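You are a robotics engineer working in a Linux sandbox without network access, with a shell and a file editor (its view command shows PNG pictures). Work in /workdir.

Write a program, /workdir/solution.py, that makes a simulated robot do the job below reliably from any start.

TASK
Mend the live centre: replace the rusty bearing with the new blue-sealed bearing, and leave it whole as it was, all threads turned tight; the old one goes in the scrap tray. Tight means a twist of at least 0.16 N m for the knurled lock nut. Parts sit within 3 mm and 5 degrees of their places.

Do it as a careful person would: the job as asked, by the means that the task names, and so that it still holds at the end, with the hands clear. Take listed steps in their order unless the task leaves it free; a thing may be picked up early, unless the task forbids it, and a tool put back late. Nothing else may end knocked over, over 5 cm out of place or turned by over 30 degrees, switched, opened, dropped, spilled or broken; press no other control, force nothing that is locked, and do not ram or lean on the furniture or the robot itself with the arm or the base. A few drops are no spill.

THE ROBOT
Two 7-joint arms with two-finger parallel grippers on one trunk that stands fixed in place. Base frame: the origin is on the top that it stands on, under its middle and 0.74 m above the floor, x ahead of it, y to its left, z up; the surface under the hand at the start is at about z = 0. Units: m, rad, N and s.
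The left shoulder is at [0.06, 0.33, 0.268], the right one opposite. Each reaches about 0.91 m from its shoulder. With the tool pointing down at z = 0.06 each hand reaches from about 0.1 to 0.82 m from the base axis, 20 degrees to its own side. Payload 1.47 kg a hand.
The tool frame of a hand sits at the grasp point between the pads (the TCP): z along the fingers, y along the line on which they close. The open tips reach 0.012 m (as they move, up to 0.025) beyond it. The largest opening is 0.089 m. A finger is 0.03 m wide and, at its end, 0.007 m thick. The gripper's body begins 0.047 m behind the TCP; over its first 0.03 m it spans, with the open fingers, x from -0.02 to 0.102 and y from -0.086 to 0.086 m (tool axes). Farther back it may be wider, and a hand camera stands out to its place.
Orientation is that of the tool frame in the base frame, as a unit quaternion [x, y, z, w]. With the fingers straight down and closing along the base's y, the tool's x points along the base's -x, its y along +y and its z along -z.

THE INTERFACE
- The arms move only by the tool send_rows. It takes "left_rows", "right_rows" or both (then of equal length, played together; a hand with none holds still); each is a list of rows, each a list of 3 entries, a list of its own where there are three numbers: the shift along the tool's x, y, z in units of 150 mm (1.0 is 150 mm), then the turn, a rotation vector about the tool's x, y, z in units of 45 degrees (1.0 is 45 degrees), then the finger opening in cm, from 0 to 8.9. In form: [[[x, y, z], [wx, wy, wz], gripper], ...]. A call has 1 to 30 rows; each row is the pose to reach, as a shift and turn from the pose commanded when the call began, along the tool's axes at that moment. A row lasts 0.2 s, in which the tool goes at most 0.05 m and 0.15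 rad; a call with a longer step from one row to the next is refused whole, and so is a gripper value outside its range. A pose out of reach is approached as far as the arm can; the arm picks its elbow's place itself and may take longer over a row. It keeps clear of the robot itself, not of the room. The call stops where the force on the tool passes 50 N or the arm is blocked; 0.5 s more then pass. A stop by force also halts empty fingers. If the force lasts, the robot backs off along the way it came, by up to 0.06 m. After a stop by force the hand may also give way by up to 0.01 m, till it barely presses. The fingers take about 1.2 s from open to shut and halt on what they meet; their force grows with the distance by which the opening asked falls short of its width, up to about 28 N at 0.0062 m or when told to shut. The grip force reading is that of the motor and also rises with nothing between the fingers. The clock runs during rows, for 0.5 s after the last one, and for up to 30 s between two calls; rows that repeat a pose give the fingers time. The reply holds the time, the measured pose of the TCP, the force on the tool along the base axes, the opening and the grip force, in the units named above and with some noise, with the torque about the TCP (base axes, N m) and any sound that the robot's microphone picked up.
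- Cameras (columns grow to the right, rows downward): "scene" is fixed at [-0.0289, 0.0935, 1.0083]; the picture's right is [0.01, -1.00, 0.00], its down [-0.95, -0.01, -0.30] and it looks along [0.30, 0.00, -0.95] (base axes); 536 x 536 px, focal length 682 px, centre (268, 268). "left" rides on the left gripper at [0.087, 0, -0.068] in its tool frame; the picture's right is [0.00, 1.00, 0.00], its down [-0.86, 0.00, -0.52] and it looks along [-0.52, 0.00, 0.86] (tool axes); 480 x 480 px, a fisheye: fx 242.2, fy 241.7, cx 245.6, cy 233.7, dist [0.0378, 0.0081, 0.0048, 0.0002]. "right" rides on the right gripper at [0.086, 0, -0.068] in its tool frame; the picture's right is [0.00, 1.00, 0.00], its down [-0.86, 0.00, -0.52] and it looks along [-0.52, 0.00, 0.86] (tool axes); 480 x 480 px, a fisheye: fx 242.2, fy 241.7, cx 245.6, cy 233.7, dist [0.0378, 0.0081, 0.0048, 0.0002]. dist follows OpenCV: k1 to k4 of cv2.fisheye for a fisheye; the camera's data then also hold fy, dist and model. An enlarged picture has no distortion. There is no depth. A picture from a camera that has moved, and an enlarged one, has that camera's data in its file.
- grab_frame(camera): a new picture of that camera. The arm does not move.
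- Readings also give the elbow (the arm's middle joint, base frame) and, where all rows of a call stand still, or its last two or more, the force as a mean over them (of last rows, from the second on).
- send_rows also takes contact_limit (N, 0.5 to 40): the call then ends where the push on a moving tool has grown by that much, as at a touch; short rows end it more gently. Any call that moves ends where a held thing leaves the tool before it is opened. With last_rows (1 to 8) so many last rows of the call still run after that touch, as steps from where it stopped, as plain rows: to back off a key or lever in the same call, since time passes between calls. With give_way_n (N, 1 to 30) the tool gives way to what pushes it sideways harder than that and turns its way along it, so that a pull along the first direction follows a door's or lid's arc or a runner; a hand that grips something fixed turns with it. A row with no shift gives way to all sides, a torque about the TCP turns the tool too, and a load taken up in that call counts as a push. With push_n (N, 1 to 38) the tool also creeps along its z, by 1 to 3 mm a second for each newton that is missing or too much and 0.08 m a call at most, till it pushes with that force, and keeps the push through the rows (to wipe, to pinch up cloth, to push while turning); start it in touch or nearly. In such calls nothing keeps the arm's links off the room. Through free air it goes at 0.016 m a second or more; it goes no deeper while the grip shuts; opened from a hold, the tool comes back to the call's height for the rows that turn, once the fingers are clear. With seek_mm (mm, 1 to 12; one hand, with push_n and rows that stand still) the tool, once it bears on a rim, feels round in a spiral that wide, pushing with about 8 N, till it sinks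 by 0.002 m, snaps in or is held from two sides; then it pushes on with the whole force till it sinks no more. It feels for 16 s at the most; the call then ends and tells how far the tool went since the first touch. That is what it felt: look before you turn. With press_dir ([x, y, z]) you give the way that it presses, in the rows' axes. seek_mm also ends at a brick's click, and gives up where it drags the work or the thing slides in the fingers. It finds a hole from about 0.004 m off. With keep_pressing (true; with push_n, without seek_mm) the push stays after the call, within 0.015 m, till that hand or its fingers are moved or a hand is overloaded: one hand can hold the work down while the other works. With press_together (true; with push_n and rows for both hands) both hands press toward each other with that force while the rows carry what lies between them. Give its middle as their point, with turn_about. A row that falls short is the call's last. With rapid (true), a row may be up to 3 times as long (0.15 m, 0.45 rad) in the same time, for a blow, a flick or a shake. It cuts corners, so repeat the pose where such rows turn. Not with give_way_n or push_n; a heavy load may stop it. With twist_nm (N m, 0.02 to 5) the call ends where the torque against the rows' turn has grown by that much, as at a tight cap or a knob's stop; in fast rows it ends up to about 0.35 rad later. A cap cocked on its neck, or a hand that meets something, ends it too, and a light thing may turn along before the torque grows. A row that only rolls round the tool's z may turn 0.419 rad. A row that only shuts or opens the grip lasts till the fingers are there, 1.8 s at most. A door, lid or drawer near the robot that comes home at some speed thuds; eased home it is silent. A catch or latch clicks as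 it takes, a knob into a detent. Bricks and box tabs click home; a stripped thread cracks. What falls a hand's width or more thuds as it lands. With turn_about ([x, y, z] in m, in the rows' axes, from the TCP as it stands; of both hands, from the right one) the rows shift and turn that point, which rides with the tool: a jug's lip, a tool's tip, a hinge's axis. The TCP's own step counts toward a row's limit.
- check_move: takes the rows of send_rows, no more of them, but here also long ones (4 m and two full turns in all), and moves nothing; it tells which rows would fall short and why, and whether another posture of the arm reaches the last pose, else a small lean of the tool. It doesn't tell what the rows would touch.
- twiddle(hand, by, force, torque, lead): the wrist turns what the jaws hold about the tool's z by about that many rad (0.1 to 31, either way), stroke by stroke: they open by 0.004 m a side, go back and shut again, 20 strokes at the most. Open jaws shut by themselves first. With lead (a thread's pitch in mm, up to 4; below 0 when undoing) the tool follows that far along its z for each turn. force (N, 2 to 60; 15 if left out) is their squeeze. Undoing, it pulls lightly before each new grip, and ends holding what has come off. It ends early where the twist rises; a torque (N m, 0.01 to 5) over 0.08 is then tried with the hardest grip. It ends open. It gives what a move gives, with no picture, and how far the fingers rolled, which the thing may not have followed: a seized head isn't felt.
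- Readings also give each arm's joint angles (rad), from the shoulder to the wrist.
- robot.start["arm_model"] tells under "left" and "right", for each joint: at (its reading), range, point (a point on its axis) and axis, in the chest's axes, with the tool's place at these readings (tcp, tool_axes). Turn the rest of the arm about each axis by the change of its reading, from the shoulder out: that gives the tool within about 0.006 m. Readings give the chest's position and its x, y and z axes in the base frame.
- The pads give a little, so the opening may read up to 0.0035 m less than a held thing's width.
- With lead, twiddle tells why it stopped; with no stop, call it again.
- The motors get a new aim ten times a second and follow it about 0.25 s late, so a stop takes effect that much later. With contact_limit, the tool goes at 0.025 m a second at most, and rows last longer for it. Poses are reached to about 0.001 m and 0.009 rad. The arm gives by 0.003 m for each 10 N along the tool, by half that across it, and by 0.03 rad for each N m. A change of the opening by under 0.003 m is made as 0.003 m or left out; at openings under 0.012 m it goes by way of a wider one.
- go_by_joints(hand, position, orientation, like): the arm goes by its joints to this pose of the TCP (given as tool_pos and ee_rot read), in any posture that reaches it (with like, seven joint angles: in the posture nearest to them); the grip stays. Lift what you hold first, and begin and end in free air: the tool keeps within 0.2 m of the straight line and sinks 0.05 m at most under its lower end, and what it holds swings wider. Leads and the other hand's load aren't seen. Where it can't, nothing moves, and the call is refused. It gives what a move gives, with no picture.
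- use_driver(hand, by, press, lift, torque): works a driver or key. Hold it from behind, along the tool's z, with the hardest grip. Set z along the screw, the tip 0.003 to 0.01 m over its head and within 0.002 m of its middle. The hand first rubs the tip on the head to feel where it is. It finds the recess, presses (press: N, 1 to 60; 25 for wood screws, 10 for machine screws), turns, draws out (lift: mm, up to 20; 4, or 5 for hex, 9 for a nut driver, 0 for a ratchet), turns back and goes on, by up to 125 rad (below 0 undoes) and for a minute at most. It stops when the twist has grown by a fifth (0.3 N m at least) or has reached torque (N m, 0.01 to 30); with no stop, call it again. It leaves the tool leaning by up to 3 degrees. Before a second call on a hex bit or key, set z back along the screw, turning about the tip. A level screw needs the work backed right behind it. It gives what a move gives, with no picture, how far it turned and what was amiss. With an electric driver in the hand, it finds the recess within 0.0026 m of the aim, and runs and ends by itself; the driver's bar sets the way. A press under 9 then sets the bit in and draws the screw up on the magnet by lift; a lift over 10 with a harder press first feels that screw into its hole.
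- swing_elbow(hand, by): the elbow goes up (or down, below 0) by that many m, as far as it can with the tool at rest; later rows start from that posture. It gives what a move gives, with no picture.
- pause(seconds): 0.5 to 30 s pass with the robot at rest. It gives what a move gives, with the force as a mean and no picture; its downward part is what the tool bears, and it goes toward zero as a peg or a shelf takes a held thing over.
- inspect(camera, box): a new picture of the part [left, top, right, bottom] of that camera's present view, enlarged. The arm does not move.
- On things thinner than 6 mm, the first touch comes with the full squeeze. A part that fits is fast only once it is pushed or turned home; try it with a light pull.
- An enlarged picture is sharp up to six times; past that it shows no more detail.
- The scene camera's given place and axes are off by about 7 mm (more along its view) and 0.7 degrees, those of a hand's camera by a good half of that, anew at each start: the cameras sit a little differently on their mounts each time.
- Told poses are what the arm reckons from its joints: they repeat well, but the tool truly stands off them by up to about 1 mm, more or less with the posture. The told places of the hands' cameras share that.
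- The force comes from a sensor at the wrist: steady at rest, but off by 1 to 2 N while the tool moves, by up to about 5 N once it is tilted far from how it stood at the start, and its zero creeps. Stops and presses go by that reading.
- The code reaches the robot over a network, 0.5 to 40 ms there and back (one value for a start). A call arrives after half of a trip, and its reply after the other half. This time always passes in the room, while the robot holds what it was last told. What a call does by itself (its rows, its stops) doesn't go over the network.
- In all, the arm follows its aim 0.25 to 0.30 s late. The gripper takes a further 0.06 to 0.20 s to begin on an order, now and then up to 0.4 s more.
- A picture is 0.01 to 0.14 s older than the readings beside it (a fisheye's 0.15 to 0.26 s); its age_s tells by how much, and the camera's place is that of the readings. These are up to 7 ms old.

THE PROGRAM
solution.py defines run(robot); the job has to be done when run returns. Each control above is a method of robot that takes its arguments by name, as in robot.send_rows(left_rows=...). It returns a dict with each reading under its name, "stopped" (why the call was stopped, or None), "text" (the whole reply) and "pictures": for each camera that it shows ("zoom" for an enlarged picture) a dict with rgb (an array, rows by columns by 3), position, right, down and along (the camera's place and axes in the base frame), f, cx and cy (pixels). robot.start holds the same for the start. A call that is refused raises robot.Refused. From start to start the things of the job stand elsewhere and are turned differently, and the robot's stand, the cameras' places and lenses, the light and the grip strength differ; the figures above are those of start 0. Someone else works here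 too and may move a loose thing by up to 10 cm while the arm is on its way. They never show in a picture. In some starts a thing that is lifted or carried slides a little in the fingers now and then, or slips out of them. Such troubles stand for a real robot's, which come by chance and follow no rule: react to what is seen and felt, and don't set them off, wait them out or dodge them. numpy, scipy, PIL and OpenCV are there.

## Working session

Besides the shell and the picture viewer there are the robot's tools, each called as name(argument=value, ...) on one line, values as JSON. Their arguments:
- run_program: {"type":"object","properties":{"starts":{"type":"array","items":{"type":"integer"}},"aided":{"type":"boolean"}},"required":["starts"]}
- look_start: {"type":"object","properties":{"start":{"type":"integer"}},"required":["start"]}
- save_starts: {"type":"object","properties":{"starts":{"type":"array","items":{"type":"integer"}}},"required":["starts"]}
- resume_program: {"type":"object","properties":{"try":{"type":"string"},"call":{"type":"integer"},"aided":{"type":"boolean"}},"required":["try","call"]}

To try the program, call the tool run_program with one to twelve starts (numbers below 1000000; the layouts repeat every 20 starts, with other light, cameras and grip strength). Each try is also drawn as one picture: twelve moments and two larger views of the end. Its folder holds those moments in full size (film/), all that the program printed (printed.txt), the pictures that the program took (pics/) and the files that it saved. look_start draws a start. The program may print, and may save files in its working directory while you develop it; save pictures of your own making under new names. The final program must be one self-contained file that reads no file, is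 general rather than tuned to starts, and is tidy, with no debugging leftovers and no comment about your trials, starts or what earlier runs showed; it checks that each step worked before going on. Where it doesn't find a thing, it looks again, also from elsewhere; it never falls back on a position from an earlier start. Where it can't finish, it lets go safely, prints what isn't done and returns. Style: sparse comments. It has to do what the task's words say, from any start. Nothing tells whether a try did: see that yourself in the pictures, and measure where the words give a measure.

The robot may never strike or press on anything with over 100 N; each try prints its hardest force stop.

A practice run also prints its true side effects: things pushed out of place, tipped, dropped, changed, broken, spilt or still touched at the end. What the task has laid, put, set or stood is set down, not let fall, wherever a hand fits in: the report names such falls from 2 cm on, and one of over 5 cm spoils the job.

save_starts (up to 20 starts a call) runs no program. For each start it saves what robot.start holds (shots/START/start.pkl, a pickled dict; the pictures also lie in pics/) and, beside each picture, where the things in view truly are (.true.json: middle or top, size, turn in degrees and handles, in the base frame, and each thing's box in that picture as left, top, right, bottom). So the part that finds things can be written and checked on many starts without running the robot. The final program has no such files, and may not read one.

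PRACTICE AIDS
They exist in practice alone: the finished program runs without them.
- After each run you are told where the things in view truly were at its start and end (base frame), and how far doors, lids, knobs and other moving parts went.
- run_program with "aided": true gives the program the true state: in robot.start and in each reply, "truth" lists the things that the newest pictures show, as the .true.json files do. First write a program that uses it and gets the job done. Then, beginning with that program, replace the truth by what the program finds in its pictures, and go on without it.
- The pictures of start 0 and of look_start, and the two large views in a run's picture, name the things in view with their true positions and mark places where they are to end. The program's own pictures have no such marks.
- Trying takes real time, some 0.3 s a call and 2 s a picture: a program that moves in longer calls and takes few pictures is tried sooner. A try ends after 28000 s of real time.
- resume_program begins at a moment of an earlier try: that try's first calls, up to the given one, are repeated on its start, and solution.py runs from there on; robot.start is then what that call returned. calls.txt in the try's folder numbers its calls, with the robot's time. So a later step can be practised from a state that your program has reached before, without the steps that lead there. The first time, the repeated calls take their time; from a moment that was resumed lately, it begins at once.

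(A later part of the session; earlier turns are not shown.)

View /workdir/runs/054_start434/film.png

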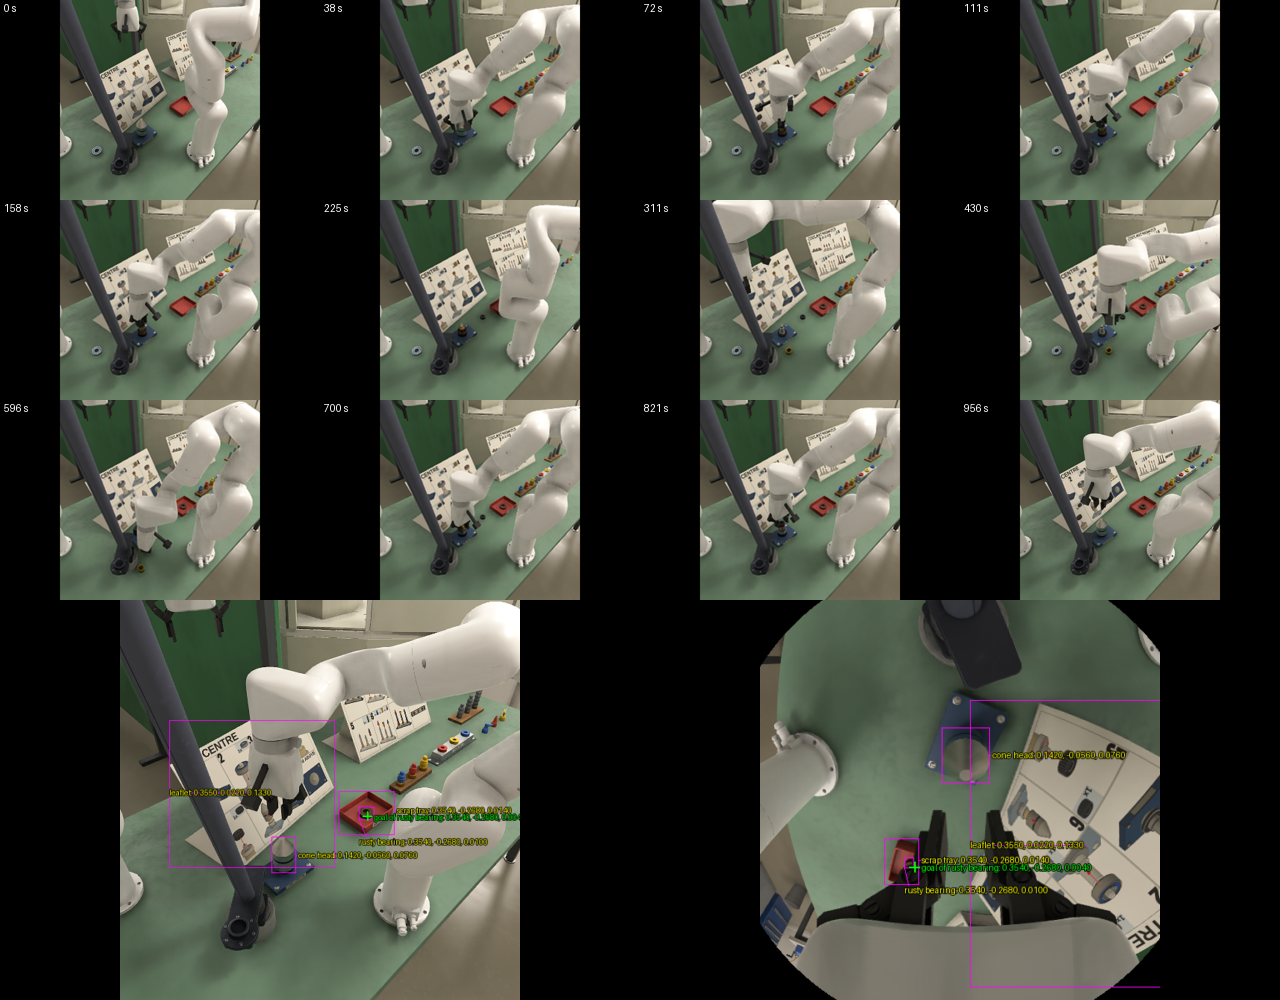

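```bash
cd /workdir; wc -l dev/p1.py dev/p2.py dev/p3.py dev/p4.py; cat dev/build.sh; cat dev/p1.py
```

```text
  162 dev/p1.py
  265 dev/p2.py
  335 dev/p3.py
  651 dev/p4.py
 1413 total
#!/bin/bash
cd /workdir
cat dev/p1.py dev/p2.py dev/p3.py dev/p4.py > dev/clean.py
if [ "$1" = clean ]; then cp dev/clean.py solution.py; else cat dev/clean.py dev/dbg.py $@ > solution.py; fi
python3 -c "import solution" && wc -l solution.py
"""Mend the live centre: strip the spindle, swap the rusty bearing for the blue one and build it up again."""
import time
from contextlib import suppress
from dataclasses import dataclass, replace

import cv2
import numpy as np
from scipy.ndimage import distance_transform_edt, map_coordinates, maximum_filter
from scipy.optimize import least_squares
from scipy.spatial.transform import Rotation

UP = np.array([0.0, 0.0, 1.0])
FLAT = np.array([1.0, 1.0, 0.0])
DOWN = np.diag([-1.0, 1.0, -1.0])


def unit(v):
    return v / (np.linalg.norm(v, axis=-1, keepdims=True) + 1e-12)


def dot(a, b):
    return (a * b).sum(-1)


def turn(vector):
    return Rotation.from_rotvec(np.reshape(vector, (-1, 3))).as_matrix().reshape(*np.shape(vector), 3)


def rz(angle):
    return turn(np.multiply.outer(angle, UP))


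def ry(angle):
    return turn(np.multiply.outer(angle, [0.0, 1.0, 0.0]))


def ring(radius, z=0.0, count=12, span=np.pi):
    angles = (np.arange(count) + 0.5) / count * 2 * span - span
    return np.stack([radius * np.cos(angles), radius * np.sin(angles), np.full(count, z)], 1)


def lattice(*axes):
    return np.stack(np.meshgrid(*axes, indexing='ij'), -1)


# ---------------------------------------------------------------- seeing

# A colour is a measure of red, blue, lightness and local contrast, taken against the green bench, and the span over
# which it sets in.
COLOURS = {
    'bench': (lambda r, b, v, c: -np.hypot(r, b) + np.minimum(v + 1.5, 0), -0.15, -0.09),
    'open': (lambda r, b, v, c: cv2.erode(-np.hypot(r, b) + np.minimum(v + 1.5, 0), np.ones((5, 5))), -0.16, -0.12),
    'blue': (lambda r, b, v, c: b - r, 0.1, 0.28),
    'not-blue': (lambda r, b, v, c: r - b, -0.4, -0.2),
    'red': (lambda r, b, v, c: r + np.minimum(b, 0), 0.35, 0.55),
    'not-red': (lambda r, b, v, c: -r, -0.65, -0.45),
    'brass': (lambda r, b, v, c: -b, 0.2, 0.45),
    'glare': (lambda r, b, v, c: v, 0.35, 0.5),
    'rust': (lambda r, b, v, c: -np.hypot(r - 0.44, b), -0.24, -0.15),
    'grey': (lambda r, b, v, c: r + b, 0.08, 0.22),
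    'steel': (lambda r, b, v, c: -np.hypot(r - 0.22, b - 0.14) + np.minimum(v + 0.6, 0), -0.2, -0.13),
    'dark': (lambda r, b, v, c: -v, 0.5, 0.85),
    'black': (lambda r, b, v, c: -v - 4 * np.maximum(np.maximum(abs(r - b), r) - 0.28, 0), 0.5, 0.8),
    'line': (lambda r, b, v, c: -c, 0.04, 0.16),
}


class View:
    """A picture, with its camera's place corrected by a shift and a turn in the axes of the tool that carries it."""

    def __init__(self, picture, tool=(np.full(3, 9.0), np.eye(3)), mount=np.zeros(6), bench=None):
        logs = np.log(cv2.GaussianBlur(picture['rgb'].astype(np.float32), (0, 0), 0.7) + 8)
        tint = np.dstack([logs[..., 0] - logs[..., 1], logs[..., 2] - logs[..., 1], logs[..., 1]])
        if bench is None:
            green = (tint[..., 0] < -0.08) & (tint[..., 0] + tint[..., 1] < -0.2) & (tint[..., 1] < -0.03)
            green &= tint[..., 2] > 3.5
            bench = np.median(tint[green], 0) if green.sum() > 300 else np.array([-0.17, -0.17, 4.9])
        self.picture, self.tool, self.bench = picture, tool, bench
        self.tint = [*np.moveaxis(tint - bench, -1, 0), tint[..., 2] - cv2.GaussianBlur(tint[..., 2], (0, 0), 4)]
        self.layers = {}
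        self.remount(mount)

    def remount(self, mount):
        told = np.array([self.picture[k] for k in ('right', 'down', 'along')]).T
        self.eye = np.array(self.picture['position']) + self.tool[1] @ mount[:3]
        self.axes = turn(self.tool[1] @ mount[3:]) @ told

    def project(self, points):
        x, y, z = np.moveaxis((points - self.eye) @ self.axes, -1, 0)
        lens = self.picture
        if lens.get('model') == 'fisheye':
            off = np.hypot(x, y) + 1e-12
            angle = np.minimum(np.arctan2(off, z), 1.6)
            scale = angle * np.polyval([*lens['dist'][::-1], 1], angle ** 2) / off
        else:
            scale = 1 / np.maximum(z, 1e-4)
        return np.stack([lens['cx'] + lens['f'] * scale * x, lens['cy'] + lens.get('fy', lens['f']) * scale * y], -1)

    def behind_hand(self, points):
        eye, local = (self.eye - self.tool[0]) @ self.tool[1], (points - self.tool[0]) @ self.tool[1]
        crossing = eye + (local - eye) * (eye[0] - 0.015) / (eye[0] - local[..., :1] + 1e-9)
        return (local[..., 0] < 0.015) & (abs(crossing[..., 1]) < 0.08) & (abs(crossing[..., 2] + 0.04) < 0.066)

    def measure(self, colour, points):
        if colour not in self.layers:
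            self.layers[colour] = COLOURS[colour][0](*self.tint)
        column, row = np.moveaxis(self.project(points) - 0.5, -1, 0)
        return map_coordinates(self.layers[colour], [row, column], order=1, cval=np.nan)

    def shows(self, colours, points):
        """How surely, from 0 to 1, the points appear in one of the colours."""
        sure = 0.0
        for colour in colours.split():
            _, low, high = COLOURS[colour]
            sure = np.fmax(sure, (self.measure(colour, points) - low) / (high - low))
        return np.minimum(sure, 1)


def scan(view, thing, bases, frames):
    """For each pose, how well the thing's probes and the ground round it show their colours.

    A probe is a set of points, or several such sets that may stand in for each other.
    """
    bases, frames = thing.facing(bases, frames, view.eye)
    score = 1.0 * ~view.behind_hand(bases + thing.height * frames[:, :, 2])
    toppled = frames[:, 2, 2] < -0.25
    for probes, poses in ((thing.probes, ~toppled), (thing.toppled or thing.probes, toppled)):
        for colour, points in probes:
            keep = poses & (score > 0.15)
            placed = bases[keep, None, None] + points @ frames[keep, None].swapaxes(2, 3)
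            score[keep] *= view.shows(colour, placed).max(1).mean(1)
    keep = score > 0.15
    score[keep] *= view.shows(thing.ground, thing.outskirts(bases[keep], frames[keep], view)).mean(1)
    return score * keep


def fit(model, start, spread, reaches):
    """Moves a model's edges onto those in its views. Returns its parameters and the share of edges that match."""
    x, share = np.array(start, float), 0.0
    for reach in reaches:
        steps = np.linspace(-reach, reach, 41)
        marks = []
        for view, points, outward, along, colour, seen in model(x):
            across = unit(np.cross(unit(points - view.eye), along))
            across *= np.sign(dot(across, outward))[:, None]
            values = view.measure(colour, points[:, None] + steps[:, None] * across[:, None])
            falls = np.nan_to_num(values[:, :-4] - values[:, 4:])
            pick = np.argmax(falls * np.exp(-0.5 * (steps[2:-2] / reach) ** 2), 1)
            strength = falls[np.arange(len(pick)), pick] / (COLOURS[colour][2] - COLOURS[colour][1])
            rays = unit(points + steps[2:-2][pick, None] * across - view.eye) @ view.axes
            marks.append((rays, seen * np.clip(4 * strength - 0.2, 0, 1), seen & np.isfinite(values[:, 20])))

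        def misses(x):
            return np.concatenate([dot(points - view.eye, unit(np.cross(rays @ view.axes.T, along)))
                                   for (view, points, _, along, _, _), (rays, _, _) in zip(model(x), marks)])

        weights = np.concatenate([mark[1] for mark in marks])
        scale = reach / 6
        x = least_squares(lambda x: np.concatenate([misses(x) * weights / scale, (x - start) / spread]), x,
                          loss='cauchy', x_scale=spread, max_nfev=12).x
        share = (weights * (abs(misses(x)) < reach / 2)).sum() / max(sum(mark[2].sum() for mark in marks), 1)
    return x, share
```

```bash
cd /workdir; cat dev/p2.py
```

```text
# ---------------------------------------------------------------- the things of the job

SPINDLE_TOP = 0.0885
PITCH = 0.00175
COMPASS = np.arange(16) * np.pi / 8
YAWS = rz(COMPASS)


def distance(points, solid):
    """Distance to a box or cylinder given as (middle, axes, half sizes, radius about its z)."""
    middle, frame, half, radius = solid
    out = abs((points - middle) @ frame) - half
    across = np.linalg.norm(np.maximum(out[..., :2], 0), axis=-1) + np.minimum(out[..., :2].max(-1), 0) - radius
    outside = np.hypot(np.maximum(across, 0), np.maximum(out[..., 2], 0))
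    return outside + np.minimum(np.maximum(across, out[..., 2]), 0)


def clearance(things, points):
    return np.min([np.ones(points.shape[:-1]), *[thing.gap(points) for thing in things]], 0)


def rod(start, end, radius):
    start, end = np.array(start, float), np.array(end, float)
    frame = Rotation.align_vectors([unit(end - start)], [UP])[0].as_matrix()
    return (start + end) / 2, frame, np.array([0, 0, np.linalg.norm(end - start) / 2]), radius


@dataclass(eq=False)
class Box:
    """A slab, or a tray if its floor lies below its height."""
    name: str
    half: np.ndarray
    height: float
    floor: float
    colour: str
    probes: list
    ground: str = 'bench'
    base: np.ndarray = None
    frame: np.ndarray = None
    squat = toppled = False

    @property
    def size(self):
        return np.linalg.norm(self.half)

    def solid(self):
        return self.base + self.height / 2 * UP, self.frame, np.array([*self.half, self.height / 2]), 0.0

    def gap(self, points):
        hollow = self.base, self.frame, np.array([*self.half - 0.004, 1]) * (self.floor < self.height), 0.0
        return np.maximum(distance(points, self.solid()), -distance(points, hollow))

    def covers(self, points):
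        return (abs((points - self.base) @ self.frame)[..., :2] < self.half).all(-1)

    def attitudes(self, fallen):
        return np.zeros((18, 3)), rz(np.arange(18) * np.pi / 18)

    def facing(self, bases, frames, eye):
        return bases, frames

    def outskirts(self, bases, frames, view):
        rim = ring(1, count=20)
        rim = rim / abs(rim).max(1, keepdims=True) * [*self.half + 0.016, 0]
        points = bases[:, None] + rim @ frames.transpose(0, 2, 1)
        return points + self.height * UP * (dot(points - bases[:, None], view.eye - points) < 0)[..., None]

    def edges(self, view, base, frame):
        side = np.repeat(frame @ rz(np.arange(4) * np.pi / 2), 16, 0)
        half = np.repeat([self.half, self.half[::-1]] * 2, 16, 0)
        outward, along = side[:, :, 0], side[:, :, 1]
        points = base + half[:, :1] * outward + half[:, 1:] * np.tile(np.linspace(-0.88, 0.88, 16), 4)[:, None] * along
        points += self.height * UP * (dot(view.eye - points, outward) < 0)[:, None]
        return [(view, points, outward, along, self.colour, np.ones(len(points), bool))]


@dataclass(eq=False)
class Part:
    """A round part. Its circles are (radius, height, colour, colour inside or outside, near or far arc or all)."""
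    name: str
    radius: float
    height: float
    seat: float
    hold: float
    circles: list
    probes: list
    ground: str = 'bench blue red'
    sided: bool = False
    toppled: list = None
    base: np.ndarray = None
    frame: np.ndarray = None

    @property
    def size(self):
        return np.hypot(self.radius, self.height / 2)

    @property
    def squat(self):
        return self.height < 2 * self.radius

    @property
    def tilt(self):
        return np.arccos(np.clip(self.frame[2, 2], -1, 1))

    @property
    def upright(self):
        return self.tilt < 0.14

    @property
    def waist(self):
        """Where to touch it when it lies: in the middle, or a little farther from the taper of a tall one."""
        return self.solid()[0] - (0 if self.squat else 0.008) * self.frame[:, 2]

    @property
    def shoulder(self):
        """The height at which fingertips astride the spindle come to rest on the part."""
        return min(self.height, 0.0767)

    def rest(self, tilt):
        """The height of the middle over the ground. A tall part tapers, so it can lie with its tip down."""
        ends = np.maximum(np.cos(tilt), -np.cos(tilt) * (1 if self.squat else 0.2))
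        return self.radius * abs(np.sin(tilt)) + self.height / 2 * ends

    def solid(self):
        middle = self.base + self.height / 2 * self.frame[:, 2]
        return middle, self.frame, np.array([0, 0, self.height / 2]), self.radius

    def gap(self, points):
        return distance(points, self.solid())

    def attitudes(self, fallen):
        """Ways to stand, lean or lie over a spot: the places of the base and the axes."""
        tilts, count = ((0.35, 0.7, 1.15, np.pi / 2), 16) if self.squat else ((1.15, np.pi / 2, 2.09), 32)
        yaws = rz(np.arange(count) * 2 * np.pi / count)
        frames = np.concatenate([yaws[:1], *[yaws @ ry(tilt) for tilt in tilts if fallen]])
        return self.rest(np.arccos(frames[:, 2, 2:])) * UP - self.height / 2 * frames[:, :, 2], frames

    def facing(self, bases, frames, eye):
        """The same poses with the part's x turned to the eye, and its top too if both ends look alike."""
        axes = frames[:, :, 2]
        flip = (dot(eye - bases, axes) < self.height / 2)[:, None] & self.squat
        bases, axes = bases + self.height * flip * axes, np.where(flip, -axes, axes)
        sides = unit(np.cross(axes, eye - bases))
        return bases, np.stack([np.cross(sides, axes), sides, axes], -1)

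    def outskirts(self, bases, frames, view):
        sight = view.eye - bases - self.height / 2 * frames[:, :, 2]
        margin = 0.0015 + 3 * np.linalg.norm(sight, axis=1)[:, None, None] / view.picture['f']
        rim = ring(1, count=16)
        ends = -np.sign(np.outer(dot(sight, frames[:, :, 2]), rim[:, 0]))[..., None]
        outline = (self.radius + margin) * rim + (self.height / 2 + ends * (self.height / 2 + margin)) * UP
        return bases[:, None] + outline @ frames.transpose(0, 2, 1)

    def edges(self, view, base, frame):
        radial = ring(1, count=48) @ frame.T
        found = []
        for radius, height, colour, side, arc in self.circles:
            points = base + radius * radial + height * frame[:, 2]
            seen = arc * dot(radial, unit(view.eye - points)) > (0.08 if arc else -1)
            found.append((view, points, side * radial, np.cross(frame[:, 2], radial), colour, seen))
        return found


def bearing(name, radius, height, seat, hold, colour, inner, outer):
    circles = [(outer, height - 0.0003, colour, 1, 0), (inner, height - 0.0003, colour, -1, 0)]
    probes = [(colour, ring((inner + outer) / 2, height)),
              ('not-' + colour, np.array([ring(inner - inset, height, 6) for inset in (0.0013, 0.003)])),
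              ('not-' + colour, np.array([ring(radius - inset, height) for inset in (0, 0.0012)]))]
    return Part(name, radius, height, seat, hold, circles, probes)


def sleeve(name, radius, height, seat, hold, colour, bore, shine='', shade='', more=()):
    circles = [(radius, height - 0.0005, colour, 1, -1), (radius, 0.0005, colour, 1, 1),
               (bore, height - 0.0005, colour, -1, 1), (bore, 0.0005, colour, -1, -1), *more]
    wall = max((radius + bore) / 2, radius - 0.003)
    probes = [(f'{colour} {shine}', ring(wall, height - 0.001)), (f'{colour} {shade}', ring(wall, 0.002, 8, 2.0))]
    return Part(name, radius, height, seat, hold, circles, probes)


def make_things():
    slab = lattice([-0.053, -0.035, -0.012, 0.012, 0.035, 0.053], [-0.035, -0.018, 0.0, 0.018, 0.035], [0.014])
    slab = slab.reshape(-1, 3)
    slab = slab[(np.hypot(slab[:, 0], slab[:, 1]) > 0.033) & (abs(slab[:, 0] * slab[:, 1]) < 0.0015)]
    plate = Box('plate', np.array([0.06, 0.0415]), 0.014, 0.014, 'blue', [('blue', slab)])
    tub = lattice([-0.058, -0.03, 0, 0.03, 0.058], [-0.043, -0.022, 0, 0.022, 0.043], [0.027]).reshape(-1, 3)
    tray = Box('scrap tray', np.array([0.065, 0.05]), 0.028, 0.004, 'red', [('red', tub)])
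    cone = Part('cone head', 0.026, 0.089, 0.032, 0.05,
                [(0.026, 0.054, 'grey', 1, 1), (0.026, 0.036, 'dark', -1, 1), (0.026, 0.031, 'dark', 1, 1),
                 (0.006, 0.089, 'grey', 1, -1)],
                [('steel glare', ring(0.004, 0.086, 8)), ('line', ring(0.026, 0.0335, 10, 0.9)),
                 ('steel bench', np.vstack([ring(0.012, 0.078, 6), ring(0.021, 0.062, 6)]))])
    # Tip down, the taper mirrors the bench and the barrel shines instead.
    cone.toppled = [('steel glare', np.vstack([ring(0.026, z, 3, 0.9) for z in (0.003, 0.02, 0.042, 0.051)])),
                    cone.probes[1], (cone.ground, lattice([0], [-0.03, 0.03], [0.005, 0.025, 0.05]).reshape(-1, 3))]
    nut = sleeve('lock nut', 0.0148, 0.013, 0.077, 0.0275, 'black', 0.006,
                 more=[(0.0146, 0.013, 'grey', 1, 1), (0.0065, 0.013, 'grey', -1, -1)])
    nut.probes = [('black steel', ring(0.0115, 0.013)),
                  ('dark', np.vstack([ring(0.0145, 0.005, 6, 0.9), ring(-0.003, 0.013, 3, 1.0)]))]
    cone.sided = nut.sided = True
    red = bearing('red bearing', 0.0175, 0.011, 0.066, 0.0259, 'red', 0.01, 0.0153)
    spacer = sleeve('spacer', 0.015, 0.018, 0.048, 0.029, 'brass', 0.0103, shine='glare', shade='dark')
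    rusty = sleeve('rusty bearing', 0.021, 0.012, 0.036, 0.0253, 'rust', 0.01, shade='dark')
    blue = bearing('blue bearing', 0.021, 0.012, 0.036, 0.0253, 'blue', 0.0125, 0.0183)
    spindle = Part('spindle', 0.016, SPINDLE_TOP, 0.0, 0.0, [], [])
    return plate, tray, spindle, cone, nut, red, spacer, rusty, blue


def vote(views, votes, thing, bases, frames):
    return np.sort([scan(view, thing, bases, frames) for view in views], 0)[-votes:].mean(0)


def polish(views, votes, part, others, base, frame):
    """Lets a part that may be propped up on something drift in place and tilt to where it scores best."""
    noise = np.random.default_rng(0).normal(size=(2, 1500, 3)) * (np.arange(1500) > 0)[:, None]
    for spread in (0.008, 0.006, 0.004, 0.002, 0.001):
        frames = turn(spread / part.size * noise[0]) @ frame
        middles = base + part.height / 2 * frame[:, 2] + spread * noise[1]
        bases = middles - part.height / 2 * frames[:, :, 2]
        score = vote(views, votes, part, bases, frames) * (clearance(others, middles) > 0.004)
        base, frame = bases[np.argmax(score)], frames[np.argmax(score)]
    (base,), (frame,) = part.facing(base[None], frame[None], base + 9 * UP)
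    return score.max(), base, frame


def search(views, thing, others, middle, reach, step, votes=1, fallen=False):
    """Scans round a place for a thing. Returns up to four finds (score, base, axes), by the best views' votes."""
    step *= 3 if isinstance(thing, Box) else 1
    across = np.arange(-reach, reach, step)
    spots = lattice(middle[0] + across, middle[1] + across, [0.0])[:, :, 0]
    tinted = [view.shows(thing.probes[0][0], spots + thing.height / 2 * UP) > 0.5 for view in views]
    spots = spots[maximum_filter(np.any(tinted, 0), int(1.4 * thing.size / step))]
    for other in others:
        if isinstance(other, Box) and isinstance(thing, Part):
            spots[other.covers(spots), 2] = other.floor
    shifts, frames = thing.attitudes(fallen)
    leaning = abs(frames[:, 2, 2] - 0.5) < 0.49
    vacant = clearance(others, spots + 0.01 * UP) > 0.003
    propped = clearance(others, spots + (thing.size + 0.001) * UP) < thing.size
    spot, attitude = np.nonzero(vacant[:, None] & (propped[:, None] | ~leaning))
    batches = zip(*[np.array_split(index, len(spot) // 20000 + 1) for index in (spot, attitude)])
    score = np.concatenate([vote(views, votes, thing, spots[at] + shifts[how], frames[how]) - 0.04 * leaning[how]
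                            for at, how in batches])
    finds = []
    while len(finds) < 4 and score.max(initial=0) > 0.2:
        best = np.argmax(score)
        near = (np.linalg.norm(spots - spots[spot[best]], axis=1) < 0.03)[spot]
        alike = near & (attitude == attitude[best]) & (score > score[best] - 0.03)
        finds.append((score[best], spots[spot[alike]].mean(0) + shifts[attitude[best]], frames[attitude[best]]))
        score[near] = 0
    return finds


def locate(views, thing, others, middle, frame):
    """The score, base and axes of a thing that close views show near a supposed pose."""
    finds = [(0.0, middle - thing.height / 2 * frame[:, 2], frame)]
    if views:
        votes = np.clip(len(views) - 1, 2, 4)
        finds = search(views, thing, others, middle, max(thing.size, 0.02), 0.0015, votes, True)[:1] + finds
        if thing.squat and finds[0][0] < 0.7 and len(views) > 1:
            best = max([polish(views, votes, thing, others, *find[1:]) for find in finds], key=lambda find: find[0])
            if best[0] > max(finds[0][0] + 0.2, 0.62):
                return best
    return finds[0]
```

```bash
cd /workdir; cat dev/p3.py
```

```text
# ---------------------------------------------------------------- the arms

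UPPER, FORE, WRIST = np.array([[0.0525, 0, 0.293], [-0.0775, 0, 0.3425], [-0.076, 0, 0.2468]])
TIP = 0.025
WIDEST = 0.089


def way_back(rots):
    """Where the hand backs off to for each metre of height: straight up, or slanting if it is pitched."""
    return UP - rots[..., 2] * FLAT


class Trouble(Exception):
    """The job cannot go on."""


class Mishap(Exception):
    """A step went wrong and may be tried again."""


class Bump(Exception):
    """The hand was stopped on a way that seemed free."""


class Link:
    """Passes calls on to the robot, keeps its newest readings and ends a job that runs on and on."""

    def __init__(self, robot):
        self.robot, self.readings, self.calls_left = robot, dict(robot.start), 1500

    def __call__(self, control, **arguments):
        self.calls_left -= 1
        if self.calls_left == 0:
            raise Trouble('too many attempts')
        reply = getattr(self.robot, control)(**arguments)
        self.readings.update(reply)
        return reply


class Arm:
    def __init__(self, link, name):
        self.link, self.name = link, name
        self.sign = -1 if name == 'left' else 1
        model = link.readings['arm_model'][name]
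        self.shoulder = np.add(link.readings['chest position'], model['point'][0])
        self.limits = np.array(model['range']).T
        self.pos, self.rot = self.pose()
        self.opening = min(float(self.read('grip_width')), WIDEST)
        self.mount = np.zeros(6)
        self.held = self.grip = None

    def read(self, name):
        return np.array(self.link.readings[f'{self.name}_{name}'])

    def pose(self):
        return self.read('tool_pos'), Rotation.from_quat(self.read('ee_rot')).as_matrix()

    def posture(self, pos, rot):
        """The joint angles that reach the poses with the elbow upright, or NaN."""
        upper, fore = np.linalg.norm(UPPER), np.linalg.norm(FORE)
        crank, kink = np.arctan2(UPPER[0], UPPER[2]), np.arctan2(FORE[0], FORE[2])
        along = rot[..., 2]
        ahead = unit(np.cross(np.cross(UP, pos - self.shoulder), along))
        for _ in range(8):
            wrist = pos - WRIST[2] * along - WRIST[0] * ahead - self.shoulder
            cosine = (dot(wrist, wrist) - upper ** 2 - fore ** 2) / (2 * upper * fore)
            bend = np.arccos(np.clip(cosine, -1, 1))
            heading = np.arctan2(wrist[..., 1], wrist[..., 0])
            lean = np.arccos(unit(wrist)[..., 2]) - crank - np.arctan2(fore * np.sin(bend), upper + fore * cosine)
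            forearm = rz(heading) @ ry(lean + bend + crank - kink)
            side = unit(np.cross(forearm[..., 2], along))
            before, ahead = ahead, np.cross(side, along)
        x, y, z = np.moveaxis((along[..., None, :] @ forearm)[..., 0, :], -1, 0)
        roll = np.arctan2(-dot(side, rot[..., 0]), -dot(ahead, rot[..., 0]))
        joints = np.stack([self.sign * heading, lean, 0 * lean, bend + crank - kink, self.sign * np.arctan2(y, x),
                           np.arccos(np.clip(z, -1, 1)), self.sign * roll], -1)
        return np.where(((cosine < 0.97) & (dot(before, ahead) > 0.999))[..., None], joints, np.nan)

    def effort(self, joints):
        slack = np.minimum(joints - self.limits[0], self.limits[1] - joints)
        cost = (np.maximum(1.5 - 10 * slack, 0) ** 2).sum(-1) + 200 * (slack.min(-1) < 0.02)
        return np.nan_to_num(cost, nan=1e4)

    def chain(self, joints):
        """The places of elbow, wrist and tool, and the tool's axes."""
        q = np.moveaxis(np.nan_to_num(joints), -1, 0)
        upper = rz(self.sign * q[0]) @ ry(q[1]) @ rz(self.sign * q[2])
        fore = upper @ ry(q[3])
        last = fore @ rz(self.sign * q[4]) @ ry(q[5])
        elbow = self.shoulder + upper @ UPPER
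        wrist = elbow + fore @ FORE
        return elbow, wrist, wrist + last @ WRIST, last @ rz(self.sign * q[6] + np.pi)

    def spheres(self, joints, opening):
        """Middles and radii of balls that cover the hand's load, the fingertips, the rest of the hand and the arm."""
        elbow, wrist, pos, rot = self.chain(joints)
        half = opening / 2
        load = (*self.grip[0] + 0.7 * self.held.radius * self.grip[1], self.held.radius) if self.held else (0, 0, 0, 0)
        hand = [load, *[(x, s * (half + 0.004), 0.017, 0.007) for x in (-0.009, 0.009) for s in (-1, 1)],
                *[(0, s * y, z, r) for s in (-1, 1) for y, z, r in
                  ((half + 0.008, -0.008, 0.016), (half + 0.02, -0.045, 0.022), (0.035, -0.08, 0.034))],
                (0.055, 0, -0.09, 0.022), (0.1, 0, -0.083, 0.028), (-0.04, 0, -0.092, 0.024),
                (0, 0, -0.14, 0.042), (0, 0, -0.2, 0.045), (0, 0, -0.26, 0.045)]
        hand = np.array(hand)
        middles = pos[..., None, :] + hand[:, :3] @ np.swapaxes(rot, -1, -2)
        links = np.stack([wrist + share * (elbow - wrist) for share in (0, 0.33, 0.67, 1)], -2)
        return np.concatenate([middles, links], -2), np.concatenate([hand[:, 3], [0.06, 0.06, 0.07, 0.08]])

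    def gap(self, points):
        """How far the points are from where the robot stops the other arm. The upper arm bulges inward."""
        joints = self.read('joint angles')
        elbow, wrist, pos, _ = self.chain(joints)
        inward = rz(self.sign * joints[0]) @ [0, 0.06 * self.sign, 0]
        links = (self.shoulder + inward, elbow + inward, 0.082), (elbow, wrist, 0.11), (wrist, pos, 0.125)
        return np.min([distance(points, rod(start, end, 0.0)) - radius for start, end, radius in links], 0)

    def rows(self, poses):
        return [[(self.rot.T @ (pos - self.pos) / 0.15).tolist(),
                 (Rotation.from_matrix(self.rot.T @ rot).as_rotvec() / (np.pi / 4)).tolist(), float(100 * opening)]
                for pos, rot, opening in poses]

    def is_at(self, pos, rot, slack=1):
        at, axes = self.pose()
        return max(np.linalg.norm(at - pos) / 0.005, Rotation.from_matrix(rot.T @ axes).magnitude() / 0.04) < slack

    def excess(self, part, axis):
        """How much wider the fingers stand than a part is whose axis lies so in the hand."""
        return self.read('grip_width') - (part.height if abs(axis[1]) > 0.7 else 2 * part.radius)

    def check_hold(self):
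        if self.held and not self.opening and self.excess(self.held, self.grip[1]) < -0.005:
            part, self.held = self.held, None
            part.base = self.pos
            raise Mishap(f'the {part.name} has slipped out')

    def follow(self, poses, **options):
        """Plays poses (place, axes, opening) and keeps track of the commanded one. Returns whether all were reached."""
        reply = self.link('send_rows', **{f'{self.name}_rows': self.rows(poses)}, **options)
        pos, rot, self.opening = poses[-1]
        arrived = not reply['stopped'] and self.is_at(pos, rot)
        at, axes = self.pose()
        if arrived and 'push_n' not in options:
            self.pos, self.rot = pos, rot
        elif 'measured' in (reply['stopped'] or '') or np.linalg.norm((at - pos)[:2]) > 0.0015:
            self.pos, self.rot = at, axes
        else:
            self.pos = pos + UP * (at - pos)
            self.rot = rz(Rotation.from_matrix(axes @ rot.T).as_rotvec()[2]) @ rot
        self.check_hold()
        return arrived

    def line(self, pos, rot=None, step=0.03, **options):
        rot = self.rot if rot is None else rot
        way = Rotation.from_matrix(rot @ self.rot.T).as_rotvec()
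        count = int(max(np.linalg.norm(pos - self.pos) / step, np.linalg.norm(way) / 0.14)) + 1
        poses = [(self.pos + share * (pos - self.pos), turn(share * way) @ self.rot, self.opening)
                 for share in np.arange(1, count + 1) / count]
        return all(self.follow(poses[k:k + 30], **options) for k in range(0, count, 30))

    def still(self, count=2, opening=None, **options):
        return self.follow([(self.pos, self.rot, self.opening if opening is None else opening)] * count, **options)

    def can_play(self, poses):
        reply = self.link('check_move', **{f'{self.name}_rows': self.rows(poses)})
        return 'every row is in reach' in reply['text']

    def got_near(self, pos, rot):
        if 'force' in (self.link.readings['stopped'] or ''):
            raise Bump
        return self.is_at(pos, rot, 4)

    def swing(self, pos, rot):
        """Goes by the joints, or else by rows along the way that they would take. Returns whether it got near."""
        joints = self.posture(pos, rot)
        try:
            self.link('go_by_joints', hand=self.name, position=pos.tolist(),
                      orientation=Rotation.from_matrix(rot).as_quat().tolist(), like=joints.tolist())
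        except self.link.robot.Refused:
            places, rots = self.chain(np.linspace(self.read('joint angles'), joints, 7)[1:-1])[2:]
            return all(self.line(*stop) or self.got_near(*stop) for stop in [*zip(places, rots), (pos, rot)])
        self.pos, self.rot = (pos, rot) if self.is_at(pos, rot) else self.pose()
        self.check_hold()
        return self.got_near(pos, rot)

    def look(self):
        time.sleep(0.25)
        return View(self.link('grab_frame', camera=self.name)['pictures'][self.name], self.pose(), self.mount)

    def zoom(self, view, middle, radius):
        """An enlarged picture of a ball that lies in the present view."""
        half = np.clip(view.picture['f'] * radius / np.linalg.norm(middle - view.eye), 30, 170)
        size = view.picture['rgb'].shape[0]
        column, row = np.clip(view.project(middle), half, size - half - 1)
        box = [int(edge) for edge in (column - half, row - half, column + half, row + half)]
        picture = self.link('inspect', camera=self.name, box=box)['pictures']['zoom']
        return View(picture, view.tool, self.mount, view.bench)


# ---------------------------------------------------------------- the room

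class Room:
    """The space over the bench. A cell is free if the bench was seen through it, or if nothing could hold it up."""
    CELL, TALLEST = 0.01, 0.28

    def __init__(self, middle, arms):
        across = np.arange(-0.6, 0.6, self.CELL)
        self.cells = lattice(middle[0] + across, middle[1] + across, np.arange(0.005, self.TALLEST + 0.02, self.CELL))
        self.free = self.cells[..., 2] > self.TALLEST
        for foot in (np.zeros(3), *[arm.shoulder for arm in arms]):
            self.free |= np.linalg.norm((self.cells - foot)[..., :2], axis=-1) < 0.16
        self.field = None
        self.floor = lattice(middle[0] + 2 * across, middle[1] + 2 * across, [0.0])[:, :, 0]
        self.bench = np.zeros(self.floor.shape[:2], np.uint8)
        self.walls = []
        self.visited = np.array([[arm.shoulder, *arm.chain(arm.read('joint angles'))[:3]] for arm in arms])
        self.solids = [rod([0, 0, 0], [0, 0, 0.04], 0.05), rod([0, 0, 0.04], [-0.2, 0, 0.8], 0.022),
                       (np.array([-0.022, 0, 0.09]), np.eye(3), np.array([0.098, 0.025, 0.015]), 0.0)]
        for arm in arms:
            self.solids += [rod(arm.shoulder * [1, 1, 0], arm.shoulder, 0.05),
                            rod(arm.shoulder - 0.07 * UP, arm.shoulder + 0.05 * UP, 0.07)]

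    def add_view(self, view):
        self.bench |= view.shows('bench', self.floor) > 0.5
        if view.picture.get('model') == 'fisheye':
            hidden = self.cells[~self.free]
            self.free[~self.free] = (view.shows('open', hidden) > 0.5) & ~view.behind_hand(hidden)
            self.field = None

    def account_for(self, solid):
        self.free |= distance(self.cells[:, :, :1], solid) < 0.02
        self.field = None

    def raise_walls(self, plate):
        """Where the bench is last seen on either side, a wall may stand; so may one well behind the plate."""
        seen = self.floor[cv2.morphologyEx(self.bench, cv2.MORPH_OPEN, np.ones((3, 3), np.uint8)) > 0]
        side, back = plate.frame[:, 0], plate.frame[:, 1] * np.sign(plate.frame[:, 1] @ (plate.base + [0.2, 0, 0]))
        walls = [(way, (seen @ way).max(initial=-9) - 0.05) for way in (side, -side)]
        walls.append((back, plate.base @ back + 0.45))
        self.walls = [(way, max(offset, (self.visited @ way).max() + 0.1)) for way, offset in walls]

    def gap(self, points):
        if self.field is None:
            free = self.free | (distance_transform_edt(np.logical_or.accumulate(self.free, axis=2)) > 6)
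            self.field = self.CELL * (distance_transform_edt(free) - distance_transform_edt(~free) - 0.5)
        index = (points - self.cells[0, 0, 0]) / self.CELL
        gap = map_coordinates(self.field, np.moveaxis(index, -1, 0), order=1, mode='nearest')
        gap = gap + np.maximum(points[..., 2] - self.cells[0, 0, -1, 2], 0)
        return np.min([gap - 0.012, *[distance(points, solid) for solid in self.solids],
                       *[offset - points @ way for way, offset in self.walls]], 0)


class Pilot:
    """Moves an arm clear of the room, of the other arm and of the things on the bench."""

    def __init__(self, arm, other, room, things):
        self.arm, self.other, self.room, self.things = arm, other, room, things
        self.bumps = 0

    def strain(self, joints, opening, spare=()):
        """A cost that is 0 with room to spare and 1 where a centimetre of margin is missing."""
        middles, radii = self.arm.spheres(joints, opening)
        things = [thing for thing in self.things if thing.base is not None and thing not in (self.arm.held, *spare)]
        gap = clearance([self.room, self.other, *things], middles)
        gap[..., 5:] = np.minimum(gap[..., 5:], middles[..., 5:, 2])
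        return self.arm.effort(joints) + (np.maximum(1.2 + 100 * (radii - gap), 0) ** 2).sum(-1)

    def cost(self, places, rots, opening, spare=()):
        return self.strain(self.arm.posture(places, rots), opening, spare)

    def approach_cost(self, places, rots, lift, opening, spare=()):
        costs = [self.cost(places + share * lift * way_back(rots), rots, opening, spare) for share in (0, 0.3, 0.6, 1)]
        return costs[0] + np.max(costs[1:], 0)

    def turning_cost(self, places, rots, angle, opening, spare=()):
        joints = self.arm.posture(places, rz(np.linspace(0, angle, 7))[:, None] @ rots)
        return self.strain(joints, opening, spare).max(0) + 1000 * (np.ptp(joints[..., 6], axis=0) > np.pi)

    def routes(self, pos, rot):
        """Ways to a pose as (cost, strain beyond that at its ends, stops). Low ones come first, unless there was a bump."""
        arm, routes = self.arm, []
        for height in (0, 0.17, 0.2, 0.25, 0.33, 0.42):
            stops = [(np.append(at[:2], height), axes) for at, axes in ((arm.pos, arm.rot), (pos, rot))
                     if at[2] < height - 0.01] + [(pos, rot)]
            joints = [arm.read('joint angles'), *[arm.posture(*stop) for stop in stops]]
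            path = np.concatenate([np.linspace(*leg, 30) for leg in zip(joints, joints[1:])])
            strain = self.strain(path, arm.opening)
            climb = max(height, arm.pos[2], pos[2]) * (1 + 7 * bool(arm.held) - 20 * self.bumps)
            routes.append((strain.max() + strain.mean() + climb + 0.01 * len(stops),
                           strain.max() - strain[[0, -1]].max(), stops))
        return sorted(routes, key=lambda route: route[0])[:3]

    def travel(self, pos, rot, limit=100):
        arm = self.arm
        if arm.is_at(pos, rot):
            return arm.line(pos, rot)
        routes = self.routes(pos, rot)
        routes = [stops for cost, squeeze, stops in routes if cost < routes[0][0] + 3 and squeeze < limit]
        try:
            if any(all(arm.swing(*stop) for stop in stops) and arm.is_at(pos, rot) for stops in routes):
                return True
        except Bump:
            self.bumps = 1
        if routes:
            self.back_out()
        return False

    def back_out(self):
        """Moves a little toward where the hand has more room, and more room to rise."""
        arm = self.arm
        places = arm.pos + np.vstack([ring(0.035), ring(0.02, 0.02)])
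        cost = sum(self.cost(places + lift * UP, arm.rot, arm.opening) / share for lift, share in ((0, 1), (0.08, 2)))
        arm.line(places[np.argmin(cost)], step=0.005, contact_limit=6)

    def hover(self, places, rots, lift, opening, extra=0.0, spare=()):
        """Goes to where the hand can come straight down to the best of the given poses. Returns its index."""
        arm = self.arm
        behind = places + lift * way_back(rots)
        joints = np.nan_to_num(arm.posture(behind, rots))
        cost = self.approach_cost(places, rots, lift, opening, spare) + extra
        cost += 0.1 * abs(joints - arm.read('joint angles')).max(-1)
        routed, tries = set(), 8
        while tries and cost.min() < 100:
            best = np.argmin(cost)
            alike = np.exp(-abs(joints - joints[best]).max(-1) / 0.5)
            if best not in routed and len(routed) < 25:
                routed.add(best)
                cost += np.fmin(self.routes(behind[best], rots[best])[0][1], 100) * alike
            elif self.travel(behind[best], rots[best]) and arm.can_play([(places[best], rots[best], arm.opening)]):
                return best
            else:
                cost += 4 * alike
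                cost[best], tries = np.inf, tries - 1
        raise Mishap('the hand cannot get there')
```

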